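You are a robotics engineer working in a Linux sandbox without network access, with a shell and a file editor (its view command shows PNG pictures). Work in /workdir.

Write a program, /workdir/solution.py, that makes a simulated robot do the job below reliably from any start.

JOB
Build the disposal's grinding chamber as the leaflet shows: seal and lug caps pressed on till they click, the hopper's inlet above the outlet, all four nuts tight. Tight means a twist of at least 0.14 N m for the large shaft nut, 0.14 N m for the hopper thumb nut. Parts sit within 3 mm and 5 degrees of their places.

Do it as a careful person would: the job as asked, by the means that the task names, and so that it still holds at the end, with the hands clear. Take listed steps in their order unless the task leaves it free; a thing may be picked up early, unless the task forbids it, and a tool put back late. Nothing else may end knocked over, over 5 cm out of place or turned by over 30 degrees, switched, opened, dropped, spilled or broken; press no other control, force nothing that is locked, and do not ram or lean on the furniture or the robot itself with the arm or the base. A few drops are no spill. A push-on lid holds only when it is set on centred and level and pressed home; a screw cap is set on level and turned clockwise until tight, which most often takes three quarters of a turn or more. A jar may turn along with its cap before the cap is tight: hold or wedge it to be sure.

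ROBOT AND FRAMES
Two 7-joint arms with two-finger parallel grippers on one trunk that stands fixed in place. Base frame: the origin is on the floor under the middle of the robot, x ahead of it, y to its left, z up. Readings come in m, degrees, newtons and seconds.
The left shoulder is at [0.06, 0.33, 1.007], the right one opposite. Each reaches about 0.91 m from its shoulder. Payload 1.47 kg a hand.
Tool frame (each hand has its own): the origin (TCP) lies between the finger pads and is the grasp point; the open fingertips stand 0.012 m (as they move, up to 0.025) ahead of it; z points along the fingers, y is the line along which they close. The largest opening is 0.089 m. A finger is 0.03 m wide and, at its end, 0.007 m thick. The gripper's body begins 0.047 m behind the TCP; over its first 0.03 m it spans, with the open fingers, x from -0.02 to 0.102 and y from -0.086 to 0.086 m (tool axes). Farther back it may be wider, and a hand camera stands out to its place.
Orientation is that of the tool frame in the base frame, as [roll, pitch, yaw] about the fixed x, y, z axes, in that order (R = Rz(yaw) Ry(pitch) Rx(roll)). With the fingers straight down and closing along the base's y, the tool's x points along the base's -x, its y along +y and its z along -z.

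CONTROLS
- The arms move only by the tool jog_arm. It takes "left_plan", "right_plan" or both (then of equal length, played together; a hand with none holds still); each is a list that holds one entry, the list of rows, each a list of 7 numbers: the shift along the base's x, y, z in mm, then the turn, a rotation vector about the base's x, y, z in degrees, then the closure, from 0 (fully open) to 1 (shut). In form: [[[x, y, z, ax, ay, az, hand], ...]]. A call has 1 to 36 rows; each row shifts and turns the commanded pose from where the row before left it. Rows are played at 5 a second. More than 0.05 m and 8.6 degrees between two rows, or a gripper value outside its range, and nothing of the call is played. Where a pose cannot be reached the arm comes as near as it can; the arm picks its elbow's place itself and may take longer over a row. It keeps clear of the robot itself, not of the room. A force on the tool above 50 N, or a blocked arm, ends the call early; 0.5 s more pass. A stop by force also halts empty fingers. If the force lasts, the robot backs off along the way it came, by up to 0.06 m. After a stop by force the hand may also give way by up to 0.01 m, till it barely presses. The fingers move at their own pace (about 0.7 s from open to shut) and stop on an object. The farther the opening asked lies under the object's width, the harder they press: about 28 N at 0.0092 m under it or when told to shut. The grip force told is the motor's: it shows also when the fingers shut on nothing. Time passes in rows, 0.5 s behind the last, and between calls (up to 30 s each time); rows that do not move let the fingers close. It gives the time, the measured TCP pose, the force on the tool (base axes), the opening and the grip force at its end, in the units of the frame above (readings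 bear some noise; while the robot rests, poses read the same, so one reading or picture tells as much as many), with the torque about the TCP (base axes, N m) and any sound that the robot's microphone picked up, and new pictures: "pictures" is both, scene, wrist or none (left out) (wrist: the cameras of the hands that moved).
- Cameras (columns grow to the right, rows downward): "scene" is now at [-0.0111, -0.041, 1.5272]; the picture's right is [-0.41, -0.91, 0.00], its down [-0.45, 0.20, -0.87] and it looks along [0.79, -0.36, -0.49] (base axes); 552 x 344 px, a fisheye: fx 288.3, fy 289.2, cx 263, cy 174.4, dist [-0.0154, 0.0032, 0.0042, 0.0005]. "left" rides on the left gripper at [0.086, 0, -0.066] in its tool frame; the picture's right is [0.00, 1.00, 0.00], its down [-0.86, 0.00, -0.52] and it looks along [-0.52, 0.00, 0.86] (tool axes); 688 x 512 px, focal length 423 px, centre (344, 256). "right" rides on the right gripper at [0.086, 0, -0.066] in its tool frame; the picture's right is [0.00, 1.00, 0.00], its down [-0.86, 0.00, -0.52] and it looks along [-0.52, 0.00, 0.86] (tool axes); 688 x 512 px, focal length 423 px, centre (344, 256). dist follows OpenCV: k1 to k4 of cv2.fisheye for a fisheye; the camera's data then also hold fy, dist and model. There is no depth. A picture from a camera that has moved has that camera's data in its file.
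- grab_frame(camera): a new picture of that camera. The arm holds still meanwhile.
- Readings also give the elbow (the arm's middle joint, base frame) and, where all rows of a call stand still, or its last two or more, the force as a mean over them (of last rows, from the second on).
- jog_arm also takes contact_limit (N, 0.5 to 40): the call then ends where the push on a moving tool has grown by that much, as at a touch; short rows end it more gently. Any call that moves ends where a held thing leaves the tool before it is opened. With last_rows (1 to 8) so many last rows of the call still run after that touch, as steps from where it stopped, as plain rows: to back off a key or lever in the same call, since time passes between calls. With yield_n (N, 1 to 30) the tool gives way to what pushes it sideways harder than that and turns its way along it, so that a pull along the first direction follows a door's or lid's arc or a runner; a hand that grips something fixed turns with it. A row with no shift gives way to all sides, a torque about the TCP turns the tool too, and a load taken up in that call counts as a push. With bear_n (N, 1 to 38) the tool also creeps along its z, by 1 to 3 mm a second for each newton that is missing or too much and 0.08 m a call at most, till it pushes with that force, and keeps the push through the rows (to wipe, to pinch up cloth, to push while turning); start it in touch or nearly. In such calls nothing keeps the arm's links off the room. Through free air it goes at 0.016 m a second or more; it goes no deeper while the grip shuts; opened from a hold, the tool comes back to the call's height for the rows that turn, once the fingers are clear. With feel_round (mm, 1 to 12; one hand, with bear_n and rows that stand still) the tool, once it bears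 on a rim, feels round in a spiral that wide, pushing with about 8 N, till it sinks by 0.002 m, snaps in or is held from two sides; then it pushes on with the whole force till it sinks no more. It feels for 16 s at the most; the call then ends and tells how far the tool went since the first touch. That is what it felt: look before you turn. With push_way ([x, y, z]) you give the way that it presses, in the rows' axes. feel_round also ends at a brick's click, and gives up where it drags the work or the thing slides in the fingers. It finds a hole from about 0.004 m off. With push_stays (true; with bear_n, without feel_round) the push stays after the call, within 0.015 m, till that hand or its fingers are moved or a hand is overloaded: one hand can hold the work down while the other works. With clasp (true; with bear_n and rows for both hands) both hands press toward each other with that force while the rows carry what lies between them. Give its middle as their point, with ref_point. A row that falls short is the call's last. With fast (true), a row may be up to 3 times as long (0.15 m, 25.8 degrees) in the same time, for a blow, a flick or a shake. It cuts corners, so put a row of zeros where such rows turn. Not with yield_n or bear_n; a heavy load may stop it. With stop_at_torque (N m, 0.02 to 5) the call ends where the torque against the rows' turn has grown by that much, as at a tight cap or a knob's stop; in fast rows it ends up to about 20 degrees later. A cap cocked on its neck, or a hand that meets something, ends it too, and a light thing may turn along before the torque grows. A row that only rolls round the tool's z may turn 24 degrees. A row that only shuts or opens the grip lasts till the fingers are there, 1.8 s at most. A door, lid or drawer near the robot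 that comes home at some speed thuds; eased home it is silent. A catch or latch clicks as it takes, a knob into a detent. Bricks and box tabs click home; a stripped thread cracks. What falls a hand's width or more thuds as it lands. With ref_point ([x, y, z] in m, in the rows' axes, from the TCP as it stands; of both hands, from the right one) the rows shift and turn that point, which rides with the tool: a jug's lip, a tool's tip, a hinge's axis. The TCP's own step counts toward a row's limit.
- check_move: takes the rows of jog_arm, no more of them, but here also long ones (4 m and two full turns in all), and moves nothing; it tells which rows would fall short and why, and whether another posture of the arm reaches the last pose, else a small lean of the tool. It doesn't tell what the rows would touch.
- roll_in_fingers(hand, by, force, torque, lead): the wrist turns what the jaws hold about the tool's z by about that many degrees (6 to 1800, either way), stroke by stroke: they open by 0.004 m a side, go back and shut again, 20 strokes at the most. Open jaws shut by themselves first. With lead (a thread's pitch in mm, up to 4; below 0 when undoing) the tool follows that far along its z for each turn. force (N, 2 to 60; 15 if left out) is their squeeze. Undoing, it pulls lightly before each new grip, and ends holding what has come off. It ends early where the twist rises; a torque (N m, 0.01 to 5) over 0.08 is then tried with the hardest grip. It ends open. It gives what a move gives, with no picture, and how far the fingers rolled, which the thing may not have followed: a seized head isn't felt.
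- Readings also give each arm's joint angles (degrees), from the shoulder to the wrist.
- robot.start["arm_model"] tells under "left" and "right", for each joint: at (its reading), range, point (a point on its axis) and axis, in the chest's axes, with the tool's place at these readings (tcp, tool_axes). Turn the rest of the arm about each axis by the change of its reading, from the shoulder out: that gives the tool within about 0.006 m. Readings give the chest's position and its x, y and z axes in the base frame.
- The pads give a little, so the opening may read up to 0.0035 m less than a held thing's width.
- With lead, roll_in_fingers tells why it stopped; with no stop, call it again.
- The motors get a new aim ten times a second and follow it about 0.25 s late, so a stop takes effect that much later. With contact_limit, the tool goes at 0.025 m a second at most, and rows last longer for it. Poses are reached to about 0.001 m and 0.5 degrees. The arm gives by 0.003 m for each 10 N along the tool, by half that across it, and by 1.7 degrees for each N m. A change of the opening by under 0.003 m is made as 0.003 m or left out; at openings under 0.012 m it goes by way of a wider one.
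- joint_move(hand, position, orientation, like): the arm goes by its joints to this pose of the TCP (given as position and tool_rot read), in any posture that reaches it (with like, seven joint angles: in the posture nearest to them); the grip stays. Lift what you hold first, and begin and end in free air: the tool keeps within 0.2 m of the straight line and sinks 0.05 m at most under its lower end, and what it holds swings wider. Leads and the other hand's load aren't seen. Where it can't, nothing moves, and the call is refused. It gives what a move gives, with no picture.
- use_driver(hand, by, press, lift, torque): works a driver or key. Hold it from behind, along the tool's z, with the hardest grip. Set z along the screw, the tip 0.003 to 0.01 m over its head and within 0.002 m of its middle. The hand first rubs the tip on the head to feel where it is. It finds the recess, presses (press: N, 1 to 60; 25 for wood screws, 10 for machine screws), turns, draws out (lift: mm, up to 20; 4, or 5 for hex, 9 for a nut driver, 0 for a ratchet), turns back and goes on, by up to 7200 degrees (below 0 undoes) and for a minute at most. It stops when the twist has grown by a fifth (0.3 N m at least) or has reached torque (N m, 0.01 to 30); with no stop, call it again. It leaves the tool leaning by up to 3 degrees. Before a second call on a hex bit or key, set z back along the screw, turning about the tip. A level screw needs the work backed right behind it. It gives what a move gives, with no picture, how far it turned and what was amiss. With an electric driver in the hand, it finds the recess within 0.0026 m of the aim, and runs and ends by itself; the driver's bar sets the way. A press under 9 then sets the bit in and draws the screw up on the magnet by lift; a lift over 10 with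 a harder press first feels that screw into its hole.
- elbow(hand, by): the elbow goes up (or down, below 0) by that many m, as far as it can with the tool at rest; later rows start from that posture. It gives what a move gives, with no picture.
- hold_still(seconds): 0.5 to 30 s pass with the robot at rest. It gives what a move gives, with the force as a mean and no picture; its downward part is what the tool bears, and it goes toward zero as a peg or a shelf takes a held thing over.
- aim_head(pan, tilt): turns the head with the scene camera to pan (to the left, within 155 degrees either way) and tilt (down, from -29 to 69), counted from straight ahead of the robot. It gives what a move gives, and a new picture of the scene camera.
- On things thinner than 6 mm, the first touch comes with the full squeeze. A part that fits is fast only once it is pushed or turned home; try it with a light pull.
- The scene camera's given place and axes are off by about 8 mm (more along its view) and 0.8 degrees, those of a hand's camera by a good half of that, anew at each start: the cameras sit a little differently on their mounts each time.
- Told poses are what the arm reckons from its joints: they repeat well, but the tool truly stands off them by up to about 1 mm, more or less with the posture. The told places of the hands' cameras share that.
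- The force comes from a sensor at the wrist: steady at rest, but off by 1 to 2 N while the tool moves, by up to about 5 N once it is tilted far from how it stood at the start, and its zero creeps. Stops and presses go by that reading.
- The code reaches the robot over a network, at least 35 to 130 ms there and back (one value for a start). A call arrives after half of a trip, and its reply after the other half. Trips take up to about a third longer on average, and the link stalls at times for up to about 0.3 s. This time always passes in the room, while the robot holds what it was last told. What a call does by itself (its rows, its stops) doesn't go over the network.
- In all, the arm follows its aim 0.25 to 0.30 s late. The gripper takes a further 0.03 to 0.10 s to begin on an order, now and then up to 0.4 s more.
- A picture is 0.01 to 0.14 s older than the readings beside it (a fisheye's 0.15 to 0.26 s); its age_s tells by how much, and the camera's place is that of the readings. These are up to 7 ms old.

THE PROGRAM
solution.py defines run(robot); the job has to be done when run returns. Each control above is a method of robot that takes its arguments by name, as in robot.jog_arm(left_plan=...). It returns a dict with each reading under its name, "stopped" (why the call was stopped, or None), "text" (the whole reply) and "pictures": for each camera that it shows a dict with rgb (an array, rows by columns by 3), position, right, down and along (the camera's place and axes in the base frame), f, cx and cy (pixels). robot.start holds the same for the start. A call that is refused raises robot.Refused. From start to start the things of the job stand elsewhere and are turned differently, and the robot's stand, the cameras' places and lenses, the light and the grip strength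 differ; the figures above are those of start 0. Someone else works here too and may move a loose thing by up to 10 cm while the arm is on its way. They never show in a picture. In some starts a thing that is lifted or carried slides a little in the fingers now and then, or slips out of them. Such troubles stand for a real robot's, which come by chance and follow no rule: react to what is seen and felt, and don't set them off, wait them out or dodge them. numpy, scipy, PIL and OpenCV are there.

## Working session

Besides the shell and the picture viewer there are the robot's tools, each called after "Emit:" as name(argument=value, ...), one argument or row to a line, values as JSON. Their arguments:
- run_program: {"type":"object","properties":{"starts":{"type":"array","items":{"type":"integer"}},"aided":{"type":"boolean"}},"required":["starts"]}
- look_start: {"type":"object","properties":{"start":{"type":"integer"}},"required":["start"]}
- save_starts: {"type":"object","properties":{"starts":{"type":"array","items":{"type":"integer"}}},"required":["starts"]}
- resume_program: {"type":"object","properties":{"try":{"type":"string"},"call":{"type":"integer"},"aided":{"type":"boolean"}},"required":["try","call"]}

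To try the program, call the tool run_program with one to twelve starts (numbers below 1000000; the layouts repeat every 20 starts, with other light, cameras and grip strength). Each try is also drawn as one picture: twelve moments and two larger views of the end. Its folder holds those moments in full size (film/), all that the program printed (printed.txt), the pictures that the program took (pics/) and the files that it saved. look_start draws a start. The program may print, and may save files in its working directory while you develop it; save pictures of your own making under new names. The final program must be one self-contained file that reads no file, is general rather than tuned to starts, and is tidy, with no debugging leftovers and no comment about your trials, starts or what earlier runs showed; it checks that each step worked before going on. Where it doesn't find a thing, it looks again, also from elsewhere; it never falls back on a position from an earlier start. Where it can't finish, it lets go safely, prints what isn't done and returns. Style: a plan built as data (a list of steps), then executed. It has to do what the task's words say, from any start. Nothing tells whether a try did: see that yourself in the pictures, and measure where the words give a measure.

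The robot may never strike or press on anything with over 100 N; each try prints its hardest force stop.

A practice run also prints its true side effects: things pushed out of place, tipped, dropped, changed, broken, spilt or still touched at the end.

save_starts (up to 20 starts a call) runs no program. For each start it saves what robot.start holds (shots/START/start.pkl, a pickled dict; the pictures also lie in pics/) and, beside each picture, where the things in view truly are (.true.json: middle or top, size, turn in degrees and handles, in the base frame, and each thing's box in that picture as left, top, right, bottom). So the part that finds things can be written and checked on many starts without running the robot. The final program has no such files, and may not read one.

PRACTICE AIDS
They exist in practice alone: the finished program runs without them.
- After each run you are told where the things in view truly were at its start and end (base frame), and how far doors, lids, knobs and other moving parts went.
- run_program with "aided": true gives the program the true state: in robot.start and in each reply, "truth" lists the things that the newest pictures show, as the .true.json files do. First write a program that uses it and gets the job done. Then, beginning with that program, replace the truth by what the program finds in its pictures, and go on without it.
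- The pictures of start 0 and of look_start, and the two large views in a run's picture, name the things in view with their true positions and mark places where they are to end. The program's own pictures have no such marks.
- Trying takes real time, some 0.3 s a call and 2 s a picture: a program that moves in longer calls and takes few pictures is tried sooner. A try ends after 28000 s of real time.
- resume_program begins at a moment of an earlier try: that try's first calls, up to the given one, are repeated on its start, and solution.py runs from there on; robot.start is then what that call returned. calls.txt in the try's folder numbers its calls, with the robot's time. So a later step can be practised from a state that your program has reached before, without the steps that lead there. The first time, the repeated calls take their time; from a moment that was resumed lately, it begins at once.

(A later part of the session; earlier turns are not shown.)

Emit:
run_program(
  starts=[200,201,202,203,204,205,206,207,209,213,214,217],
)

```text
start 200: the program ran to its end; ended at 1372 s after 647 calls; force stops 0; side effects: none; picture: runs/053_start200/film.png
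truly, at the start (base frame, m): compact disposal motor middle [0.667, -0.132, 0.825], turned -97.0 degrees; shaft spacer middle [0.564, -0.398, 0.749], turned -83.0 degrees; flywheel middle [0.791, -0.464, 0.754], turned -83.0 degrees; swivel lug middle [0.615, -0.339, 0.748], turned -83.0 degrees; swivel lug middle [0.622, -0.395, 0.748], turned -83.0 degrees; grind ring middle [0.773, -0.343, 0.762], turned -83.0 degrees; body gasket middle [0.591, 0.199, 0.756], turned -90.0 degrees; hopper middle [0.744, 0.146, 0.796], turned -90.0 degrees; shaft seal middle [0.557, -0.343, 0.748], turned -83.0 degrees; large shaft nut middle [0.57, -0.454, 0.75], turned -83.0 degrees; lug cap middle [0.628, -0.447, 0.749], turned -83.0 degrees; lug cap middle [0.635, -0.503, 0.749], turned -83.0 degrees; hopper thumb nut middle [0.577, -0.509, 0.75], turned -83.0 degrees; hopper thumb nut middle [0.679, -0.385, 0.75], turned -83.0 degrees; hopper thumb nut middle [0.686, -0.44, 0.75], turned -83.0 degrees; hopper tray middle [0.681, 0.164, 0.746], turned -90.0 degrees
truly, at the end (base frame, m): compact disposal motor middle [0.664, -0.129, 0.825], turned -99.0 degrees; flywheel middle [0.663, -0.128, 0.89], turned -98.0 degrees; swivel lug middle [0.667, -0.101, 0.889], turned -97.0 degrees; swivel lug middle [0.658, -0.162, 0.889], turned -99.0 degrees; grind ring middle [0.663, -0.128, 0.879], turned -33.0 degrees; hopper middle [0.672, -0.13, 0.922], turned -99.0 degrees; large shaft nut middle [0.663, -0.128, 0.907], turned 19.0 degrees; lug cap middle [0.668, -0.097, 0.899], turned 29.0 degrees; lug cap middle [0.659, -0.159, 0.899], turned 25.0 degrees; hopper thumb nut middle [0.605, -0.2, 0.88], turned -149.0 degrees
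The grinding chamber is built.

start 201: the program ran to its end; ended at 1281 s after 648 calls; force stops 0; side effects: none; picture: runs/053_start201/film.png
truly, at the start (base frame, m): compact disposal motor middle [0.447, -0.023, 0.825], turned -93.0 degrees; shaft spacer middle [0.288, -0.281, 0.749], turned -90.0 degrees; flywheel middle [0.506, -0.374, 0.754], turned -90.0 degrees; swivel lug middle [0.347, -0.229, 0.748], turned -90.0 degrees; swivel lug middle [0.346, -0.285, 0.748], turned -90.0 degrees; grind ring middle [0.503, -0.252, 0.762], turned -90.0 degrees; body gasket middle [0.375, 0.305, 0.756], turned -92.0 degrees; hopper middle [0.525, 0.247, 0.796], turned -92.0 degrees; shaft seal middle [0.289, -0.225, 0.748], turned -90.0 degrees; large shaft nut middle [0.288, -0.337, 0.75], turned -90.0 degrees; lug cap middle [0.346, -0.338, 0.749], turned -90.0 degrees; lug cap middle [0.346, -0.394, 0.749], turned -90.0 degrees; hopper thumb nut middle [0.288, -0.393, 0.75], turned -90.0 degrees; hopper thumb nut middle [0.404, -0.282, 0.75], turned -90.0 degrees; hopper thumb nut middle [0.404, -0.338, 0.75], turned -90.0 degrees; flywheel tray middle [0.406, -0.31, 0.745], turned -90.0 degrees
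truly, at the end (base frame, m): compact disposal motor middle [0.446, -0.023, 0.825], turned -93.0 degrees; flywheel middle [0.445, -0.023, 0.89], turned -93.0 degrees; swivel lug middle [0.447, 0.005, 0.889], turned -93.0 degrees; grind ring middle [0.445, -0.023, 0.879], turned -49.0 degrees; hopper middle [0.454, -0.024, 0.922], turned -94.0 degrees; large shaft nut middle [0.445, -0.023, 0.907], turned 28.0 degrees; lug cap middle [0.447, 0.008, 0.899], turned -2.0 degrees; hopper thumb nut middle [0.394, -0.1, 0.88], turned -160.0 degrees; hopper thumb nut middle [0.404, 0.059, 0.88], turned 51.0 degrees; flywheel tray middle [0.406, -0.31, 0.745], turned -90.0 degrees; hopper tray middle [0.463, 0.267, 0.746], turned -92.0 degrees
The grinding chamber is built.

start 202: the program ran to its end; ended at 1421 s after 691 calls; force stops 1, the hardest at 50 N; side effects: none; picture: runs/053_start202/film.png
truly, at the start (base frame, m): compact disposal motor middle [0.673, 0.006, 0.825], turned -89.0 degrees; shaft spacer middle [0.559, -0.283, 0.749], turned -84.0 degrees; flywheel middle [0.786, -0.352, 0.754], turned -84.0 degrees; swivel lug middle [0.612, -0.225, 0.748], turned -84.0 degrees; swivel lug middle [0.617, -0.281, 0.748], turned -84.0 degrees; grind ring middle [0.769, -0.231, 0.762], turned -84.0 degrees; body gasket middle [0.613, 0.294, 0.756], turned -87.0 degrees; hopper middle [0.768, 0.25, 0.796], turned -87.0 degrees; shaft seal middle [0.554, -0.228, 0.748], turned -84.0 degrees; large shaft nut middle [0.565, -0.339, 0.75], turned -84.0 degrees; lug cap middle [0.623, -0.333, 0.749], turned -84.0 degrees; lug cap middle [0.629, -0.389, 0.749], turned -84.0 degrees; hopper thumb nut middle [0.571, -0.395, 0.75],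 turned -84.0 degrees; hopper thumb nut middle [0.675, -0.271, 0.75], turned -84.0 degrees; hopper thumb nut middle [0.681, -0.327, 0.75], turned -84.0 degrees; hopper tray middle [0.705, 0.264, 0.746], turned -87.0 degrees
truly, at the end (base frame, m): compact disposal motor middle [0.673, 0.006, 0.825], turned -94.0 degrees; flywheel middle [0.671, 0.007, 0.89], turned -92.0 degrees; swivel lug middle [0.672, 0.034, 0.889], turned -93.0 degrees; grind ring middle [0.672, 0.006, 0.879], turned -28.0 degrees; hopper middle [0.681, 0.005, 0.922], turned -94.0 degrees; large shaft nut middle [0.671, 0.006, 0.907], turned 4.0 degrees; lug cap middle [0.672, 0.038, 0.899], turned 20.0 degrees; lug cap middle [0.67, -0.024, 0.899], turned 30.0 degrees
While pushing the motor back to its place: stopped in row 9 (right hand): the arm was blocked (forearm on something outside); the commanded pose is now the measured one.
While pushing the motor back to its place: stopped in row 4 (right hand): the arm was blocked (forearm on something outside); the commanded pose is now the measured one.
The grinding chamber is built.

start 203: the program ran to its end; ended at 1377 s after 671 calls; force stops 0; side effects: none; picture: runs/053_start203/film.png
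truly, at the start (base frame, m): compact disposal motor middle [0.679, -0.068, 0.825], turned -94.0 degrees; shaft spacer middle [0.573, -0.329, 0.749], turned -88.0 degrees; flywheel middle [0.794, -0.413, 0.754], turned -88.0 degrees; swivel lug middle [0.629, -0.274, 0.748], turned -88.0 degrees; swivel lug middle [0.631, -0.33, 0.748], turned -88.0 degrees; grind ring middle [0.786, -0.291, 0.762], turned -88.0 degrees; body gasket middle [0.642, 0.256, 0.756], turned -96.0 degrees; hopper middle [0.788, 0.187, 0.796], turned -96.0 degrees; shaft seal middle [0.571, -0.273, 0.748], turned -88.0 degrees; large shaft nut middle [0.575, -0.385, 0.75], turned -88.0 degrees; lug cap middle [0.633, -0.383, 0.749], turned -88.0 degrees; lug cap middle [0.635, -0.439, 0.749], turned -88.0 degrees; hopper thumb nut middle [0.577, -0.441, 0.75], turned -88.0 degrees; hopper thumb nut middle [0.689, -0.325, 0.75], turned -88.0 degrees; hopper thumb nut middle [0.691, -0.381, 0.75], turned -88.0 degrees
truly, at the end (base frame, m): compact disposal motor middle [0.68, -0.065, 0.825], turned -95.0 degrees; flywheel middle [0.678, -0.064, 0.89], turned -95.0 degrees; swivel lug middle [0.681, -0.037, 0.889], turned -95.0 degrees; swivel lug middle [0.676, -0.099, 0.889], turned -94.0 degrees; grind ring middle [0.678, -0.065, 0.879], turned -18.0 degrees; hopper middle [0.688, -0.066, 0.922], turned -95.0 degrees; large shaft nut middle [0.678, -0.065, 0.907], turned 19.0 degrees; lug cap middle [0.681, -0.034, 0.899], turned 32.0 degrees; lug cap middle [0.676, -0.095, 0.899], turned 18.0 degrees; hopper thumb nut middle [0.77, -0.073, 0.88], turned -55.0 degrees
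While fitting a lug cap: the lug cap is no longer where it was.
The grinding chamber is built.

start 204: the program ran to its end; ended at 1638 s after 763 calls; force stops 1, the hardest at 50 N; side effects: none; picture: runs/053_start204/film.png
truly, at the start (base frame, m): compact disposal motor middle [0.673, -0.077, 0.825], turned 103.0 degrees; shaft spacer middle [0.617, -0.321, 0.749], turned -97.0 degrees; flywheel middle [0.822, -0.438, 0.754], turned -97.0 degrees; swivel lug middle [0.681, -0.276, 0.748], turned -97.0 degrees; swivel lug middle [0.674, -0.332, 0.748], turned -97.0 degrees; grind ring middle [0.833, -0.317, 0.762], turned -97.0 degrees; body gasket middle [0.66, 0.238, 0.756], turned -93.0 degrees; hopper middle [0.81, 0.176, 0.796], turned -93.0 degrees; shaft seal middle [0.623, -0.266, 0.748], turned -97.0 degrees; large shaft nut middle [0.61, -0.377, 0.75], turned -97.0 degrees; lug cap middle [0.668, -0.384, 0.749], turned -97.0 degrees; lug cap middle [0.661, -0.439, 0.749], turned -97.0 degrees; hopper thumb nut middle [0.604, -0.433, 0.75], turned -97.0 degrees; hopper thumb nut middle [0.732, -0.335, 0.75], turned -97.0 degrees; hopper thumb nut middle [0.725, -0.391, 0.75], turned -97.0 degrees; hopper tray middle [0.748, 0.198, 0.746], turned -93.0 degrees
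truly, at the end (base frame, m): compact disposal motor middle [0.672, -0.077, 0.825], turned 101.0 degrees; flywheel middle [0.674, -0.077, 0.89], turned -78.0 degrees; swivel lug middle [0.679, -0.103, 0.889], turned 102.0 degrees; swivel lug middle [0.667, -0.044, 0.889], turned 102.0 degrees; grind ring middle [0.674, -0.076, 0.879], turned -101.0 degrees; hopper middle [0.665, -0.078, 0.922], turned 101.0 degrees; large shaft nut middle [0.674, -0.076, 0.907], turned 7.0 degrees; lug cap middle [0.68, -0.107, 0.899], turned -148.0 degrees; lug cap middle [0.667, -0.047, 0.899], turned -142.0 degrees
While fitting a shaft seal: the shaft seal is no longer where it was.
While fitting a swivel lug: the swivel lug has slid in the fingers.
The grinding chamber is built.

start 205: the program ran to its end; ended at 1356 s after 618 calls; force stops 0; side effects: none; picture: runs/053_start205/film.png
truly, at the start (base frame, m): compact disposal motor middle [0.618, -0.117, 0.825], turned -8.0 degrees; shaft spacer middle [0.567, -0.393, 0.749], turned -85.0 degrees; flywheel middle [0.793, -0.464, 0.754], turned -85.0 degrees; swivel lug middle [0.62, -0.335, 0.748], turned -85.0 degrees; swivel lug middle [0.625, -0.391, 0.748], turned -85.0 degrees; grind ring middle [0.777, -0.343, 0.762], turned -85.0 degrees; body gasket middle [0.621, 0.194, 0.756], turned -94.0 degrees; hopper middle [0.769, 0.13, 0.796], turned -94.0 degrees; shaft seal middle [0.562, -0.337, 0.748], turned -85.0 degrees; large shaft nut middle [0.572, -0.448, 0.75], turned -85.0 degrees; lug cap middle [0.63, -0.443, 0.749], turned -85.0 degrees; lug cap middle [0.635, -0.499, 0.749], turned -85.0 degrees; hopper thumb nut middle [0.578, -0.504, 0.75], turned -85.0 degrees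; hopper thumb nut middle [0.683, -0.382, 0.75], turned -85.0 degrees; hopper thumb nut middle [0.688, -0.437, 0.75], turned -85.0 degrees; flywheel tray middle [0.687, -0.409, 0.745], turned -85.0 degrees
truly, at the end (base frame, m): compact disposal motor middle [0.618, -0.117, 0.825], turned -8.0 degrees; flywheel middle [0.617, -0.118, 0.89], turned -9.0 degrees; swivel lug middle [0.591, -0.114, 0.889], turned -9.0 degrees; grind ring middle [0.618, -0.119, 0.879], turned -63.0 degrees; hopper middle [0.62, -0.109, 0.922], turned -8.0 degrees; large shaft nut middle [0.618, -0.118, 0.907], turned 22.0 degrees; lug cap middle [0.587, -0.114, 0.899], turned -63.0 degrees; lug cap middle [0.648, -0.123, 0.899], turned -66.0 degrees; hopper thumb nut middle [0.63, -0.027, 0.88], turned 52.0 degrees; hopper thumb nut middle [0.533, -0.153, 0.88], turned 169.0 degrees
The grinding chamber is built.

start 206: the program ran to its end; ended at 1580 s after 701 calls; force stops 0; side effects: none; picture: runs/053_start206/film.png
truly, at the start (base frame, m): compact disposal motor middle [0.519, -0.472, 0.825], turned -54.0 degrees; shaft spacer middle [0.277, -0.572, 0.749], turned -134.0 degrees; flywheel middle [0.371, -0.79, 0.754], turned -134.0 degrees; swivel lug middle [0.355, -0.575, 0.748], turned -134.0 degrees; swivel lug middle [0.317, -0.615, 0.748], turned -134.0 degrees; grind ring middle [0.452, -0.699, 0.762], turned -134.0 degrees; body gasket middle [0.713, -0.236, 0.756], turned -127.0 degrees; hopper middle [0.804, -0.37, 0.796], turned -127.0 degrees; shaft seal middle [0.316, -0.532, 0.748], turned -134.0 degrees; large shaft nut middle [0.238, -0.613, 0.75], turned -134.0 degrees; lug cap middle [0.28, -0.653, 0.749], turned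 -134.0 degrees; lug cap middle [0.242, -0.693, 0.749], turned -134.0 degrees; hopper thumb nut middle [0.2, -0.653, 0.75], turned -134.0 degrees; hopper thumb nut middle [0.361, -0.653, 0.75], turned -134.0 degrees; hopper thumb nut middle [0.322, -0.693, 0.75], turned -134.0 degrees; flywheel tray middle [0.343, -0.674, 0.745], turned -134.0 degrees
truly, at the end (base frame, m): compact disposal motor middle [0.518, -0.472, 0.825], turned -54.0 degrees; body gasket middle [0.517, -0.472, 0.865], turned -135.0 degrees; hopper middle [0.525, -0.468, 0.922], turned -54.0 degrees
While fitting a swivel lug: the swivel lug is no longer where it was.
While fitting a thumb nut: the thumb nut has slid in the fingers.
The grinding chamber is built.

start 207: the program ran to its end; ended at 1252 s after 623 calls; force stops 0; side effects: none; picture: runs/053_start207/film.png
truly, at the start (base frame, m): compact disposal motor middle [0.612, -0.135, 0.825], turned 9.0 degrees; shaft spacer middle [0.578, -0.387, 0.749], turned -90.0 degrees; flywheel middle [0.796, -0.48, 0.754], turned -90.0 degrees; swivel lug middle [0.636, -0.335, 0.748], turned -90.0 degrees; swivel lug middle [0.636, -0.391, 0.748], turned -90.0 degrees; grind ring middle [0.792, -0.358, 0.762], turned -90.0 degrees; body gasket middle [0.598, 0.184, 0.756], turned -90.0 degrees; hopper middle [0.751, 0.131, 0.796], turned -90.0 degrees; shaft seal middle [0.578, -0.331, 0.748], turned -90.0 degrees; large shaft nut middle [0.578, -0.443, 0.75], turned -90.0 degrees; lug cap middle [0.636, -0.444, 0.749], turned -90.0 degrees; lug cap middle [0.636, -0.5, 0.749], turned -90.0 degrees; hopper thumb nut middle [0.578, -0.499, 0.75], turned -90.0 degrees; hopper thumb nut middle [0.694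, -0.388, 0.75], turned -90.0 degrees; hopper thumb nut middle [0.694, -0.444, 0.75], turned -90.0 degrees; flywheel tray middle [0.696, -0.416, 0.745], turned -90.0 degrees
truly, at the end (base frame, m): compact disposal motor middle [0.612, -0.135, 0.825], turned 9.0 degrees; flywheel middle [0.612, -0.136, 0.89], turned 9.0 degrees; swivel lug middle [0.585, -0.141, 0.889], turned 9.0 degrees; grind ring middle [0.612, -0.136, 0.879], turned -51.0 degrees; hopper middle [0.61, -0.127, 0.922], turned 9.0 degrees; large shaft nut middle [0.612, -0.136, 0.907], turned 11.0 degrees; lug cap middle [0.581, -0.141, 0.899], turned -50.0 degrees; lug cap middle [0.642, -0.131, 0.899], turned -51.0 degrees; hopper thumb nut middle [0.597, -0.045, 0.88], turned 62.0 degrees; hopper thumb nut middle [0.541, -0.194, 0.88], turned 180.0 degrees
The grinding chamber is built.

start 209: the program ran to its end; ended at 1602 s after 788 calls; force stops 0; side effects: none; picture: runs/053_start209/film.png
truly, at the start (base frame, m): compact disposal motor middle [0.733, -0.108, 0.825], turned -85.0 degrees; shaft spacer middle [0.601, -0.413, 0.749], turned -83.0 degrees; flywheel middle [0.828, -0.479, 0.754], turned -83.0 degrees; swivel lug middle [0.653, -0.354, 0.748], turned -83.0 degrees; swivel lug middle [0.659, -0.41, 0.748], turned -83.0 degrees; grind ring middle [0.811, -0.359, 0.762], turned -83.0 degrees; body gasket middle [0.645, 0.191, 0.756], turned -89.0 degrees; hopper middle [0.799, 0.142, 0.796], turned -89.0 degrees; shaft seal middle [0.595, -0.357, 0.748], turned -83.0 degrees; large shaft nut middle [0.608, -0.468, 0.75], turned -83.0 degrees; lug cap middle [0.665, -0.462, 0.749], turned -83.0 degrees; lug cap middle [0.672, -0.518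, 0.749], turned -83.0 degrees; hopper thumb nut middle [0.614, -0.524, 0.75], turned -83.0 degrees; hopper thumb nut middle [0.717, -0.4, 0.75], turned -83.0 degrees; hopper thumb nut middle [0.723, -0.455, 0.75], turned -83.0 degrees
truly, at the end (base frame, m): compact disposal motor middle [0.734, -0.109, 0.825], turned -82.0 degrees; flywheel middle [0.732, -0.109, 0.89], turned -82.0 degrees; swivel lug middle [0.728, -0.082, 0.889], turned -80.0 degrees; grind ring middle [0.732, -0.109, 0.879], turned -60.0 degrees; hopper middle [0.741, -0.109, 0.922], turned -82.0 degrees; large shaft nut middle [0.733, -0.109, 0.907], turned 8.0 degrees; lug cap middle [0.728, -0.079, 0.899], turned -156.0 degrees; lug cap middle [0.737, -0.14, 0.899], turned -143.0 degrees
While fitting a lug cap: the lug cap is no longer where it was.
While fitting a thumb nut: the thumb nut has slid in the fingers.
The grinding chamber is built.

start 213: the program ran to its end; ended at 1417 s after 670 calls; force stops 0; side effects: none; picture: runs/053_start213/film.png
truly, at the start (base frame, m): compact disposal motor middle [0.7, -0.02, 0.825], turned 17.0 degrees; shaft spacer middle [0.602, -0.267, 0.749], turned -88.0 degrees; flywheel middle [0.822, -0.353, 0.754], turned -88.0 degrees; swivel lug middle [0.658, -0.213, 0.748], turned -88.0 degrees; swivel lug middle [0.66, -0.269, 0.748], turned -88.0 degrees; grind ring middle [0.815, -0.231, 0.762], turned -88.0 degrees; body gasket middle [0.651, 0.294, 0.756], turned -86.0 degrees; hopper middle [0.806, 0.251, 0.796], turned -86.0 degrees; shaft seal middle [0.6, -0.211, 0.748], turned -88.0 degrees; large shaft nut middle [0.603, -0.323, 0.75], turned -88.0 degrees; lug cap middle [0.661, -0.322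, 0.749], turned -88.0 degrees; lug cap middle [0.663, -0.378, 0.749], turned -88.0 degrees; hopper thumb nut middle [0.605, -0.379, 0.75], turned -88.0 degrees; hopper thumb nut middle [0.718, -0.264, 0.75], turned -88.0 degrees; hopper thumb nut middle [0.719, -0.32, 0.75], turned -88.0 degrees
truly, at the end (base frame, m): compact disposal motor middle [0.699, -0.017, 0.825], turned 14.0 degrees; flywheel middle [0.699, -0.019, 0.89], turned -166.0 degrees; swivel lug middle [0.673, -0.025, 0.889], turned 13.0 degrees; grind ring middle [0.7, -0.019, 0.879], turned -30.0 degrees; hopper middle [0.698, -0.01, 0.922], turned 14.0 degrees; large shaft nut middle [0.7, -0.018, 0.907], turned 3.0 degrees; lug cap middle [0.669, -0.026, 0.899], turned -60.0 degrees; lug cap middle [0.729, -0.011, 0.899], turned -46.0 degrees; hopper thumb nut middle [0.677, 0.071, 0.88], turned 53.0 degrees; hopper thumb nut middle [0.634, -0.083, 0.88], turned 172.0 degrees
While fitting a shaft seal: the shaft seal is no longer where it was.
The grinding chamber is built.

start 214: the program ran to its end; ended at 1796 s after 899 calls; force stops 0; side effects: none; picture: runs/053_start214/film.png
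truly, at the start (base frame, m): compact disposal motor middle [0.716, -0.028, 0.825], turned -167.0 degrees; shaft spacer middle [0.541, -0.272, 0.749], turned -89.0 degrees; flywheel middle [0.76, -0.359, 0.754], turned -89.0 degrees; swivel lug middle [0.597, -0.218, 0.748], turned -89.0 degrees; swivel lug middle [0.599, -0.274, 0.748], turned -89.0 degrees; grind ring middle [0.754, -0.238, 0.762], turned -89.0 degrees; body gasket middle [0.614, 0.278, 0.756], turned -81.0 degrees; hopper middle [0.773, 0.251, 0.796], turned -81.0 degrees; shaft seal middle [0.539, -0.216, 0.748], turned -89.0 degrees; large shaft nut middle [0.542, -0.328, 0.75], turned -89.0 degrees; lug cap middle [0.6, -0.327, 0.749], turned -89.0 degrees; lug cap middle [0.601, -0.383, 0.749], turned -89.0 degrees; hopper thumb nut middle [0.543, -0.384, 0.75], turned -89.0 degrees; hopper thumb nut middle [0.656, -0.27, 0.75], turned -89.0 degrees; hopper thumb nut middle [0.658, -0.326, 0.75], turned -89.0 degrees; flywheel tray middle [0.659, -0.298, 0.745], turned -89.0 degrees
truly, at the end (base frame, m): compact disposal motor middle [0.715, -0.025, 0.825], turned -171.0 degrees; flywheel middle [0.714, -0.023, 0.89], turned 8.0 degrees; swivel lug middle [0.68, -0.028, 0.889], turned -169.0 degrees; grind ring middle [0.715, -0.023, 0.879], turned -65.0 degrees; hopper middle [0.717, -0.032, 0.922], turned -171.0 degrees; large shaft nut middle [0.715, -0.023, 0.907], turned 7.0 degrees; lug cap middle [0.683, -0.028, 0.899], turned -50.0 degrees; hopper thumb nut middle [0.629, 0.01, 0.88], turned 174.0 degrees
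While fitting a swivel lug: the fingers don't get round the swivel lug.
While truing up the flywheel and its lugs: they stay askew.
While fitting a thumb nut: the thumb nut is no longer where it was.
The grinding chamber is built.

start 217: the program ran to its end; ended at 1391 s after 673 calls; force stops 0; side effects: none; picture: runs/053_start217/film.png
truly, at the start (base frame, m): compact disposal motor middle [0.683, -0.034, 0.825], turned 86.0 degrees; shaft spacer middle [0.61, -0.312, 0.749], turned -87.0 degrees; flywheel middle [0.832, -0.395, 0.754], turned -87.0 degrees; swivel lug middle [0.665, -0.257, 0.748], turned -87.0 degrees; swivel lug middle [0.668, -0.313, 0.748], turned -87.0 degrees; grind ring middle [0.822, -0.273, 0.762], turned -87.0 degrees; body gasket middle [0.684, 0.271, 0.756], turned -91.0 degrees; hopper middle [0.836, 0.216, 0.796], turned -91.0 degrees; shaft seal middle [0.607, -0.256, 0.748], turned -87.0 degrees; large shaft nut middle [0.612, -0.368, 0.75], turned -87.0 degrees; lug cap middle [0.67, -0.366, 0.749], turned -87.0 degrees; lug cap middle [0.673, -0.422, 0.749], turned -87.0 degrees; hopper thumb nut middle [0.615, -0.424, 0.75], turned -87.0 degrees; hopper thumb nut middle [0.726, -0.307, 0.75], turned -87.0 degrees; hopper thumb nut middle [0.728, -0.363, 0.75], turned -87.0 degrees
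truly, at the end (base frame, m): compact disposal motor middle [0.682, -0.034, 0.825], turned 88.0 degrees; flywheel middle [0.684, -0.035, 0.89], turned -91.0 degrees; swivel lug middle [0.684, 0.0, 0.889], turned 88.0 degrees; grind ring middle [0.683, -0.035, 0.879], turned -75.0 degrees; hopper middle [0.675, -0.035, 0.922], turned 88.0 degrees; large shaft nut middle [0.684, -0.034, 0.907], turned 23.0 degrees; lug cap middle [0.684, -0.004, 0.899], turned 33.0 degrees
The grinding chamber is built.
```

```bash
cd /workdir/dev; rm -rf /tmp/src_053; cp -r ../src /tmp/src_053; cat o.sh
```

```text
# compact output of a run
grep -v "spot\|^Not done\|  grip" /workdir/runs/$1/out.txt | sed 's/\[ */[/g; s/  */ /g; s/ \]/]/g; s/stopped in row [0-9]* ([a-z]* hand)://; s/; the commanded.*//; s/CONFIRM/OK/; s/PICK //; s/ cost / c/' | awk '{printf "%s%s", (/^ /?";":"\n"), $0}' | cut -c1-${2:-700}; echo
```

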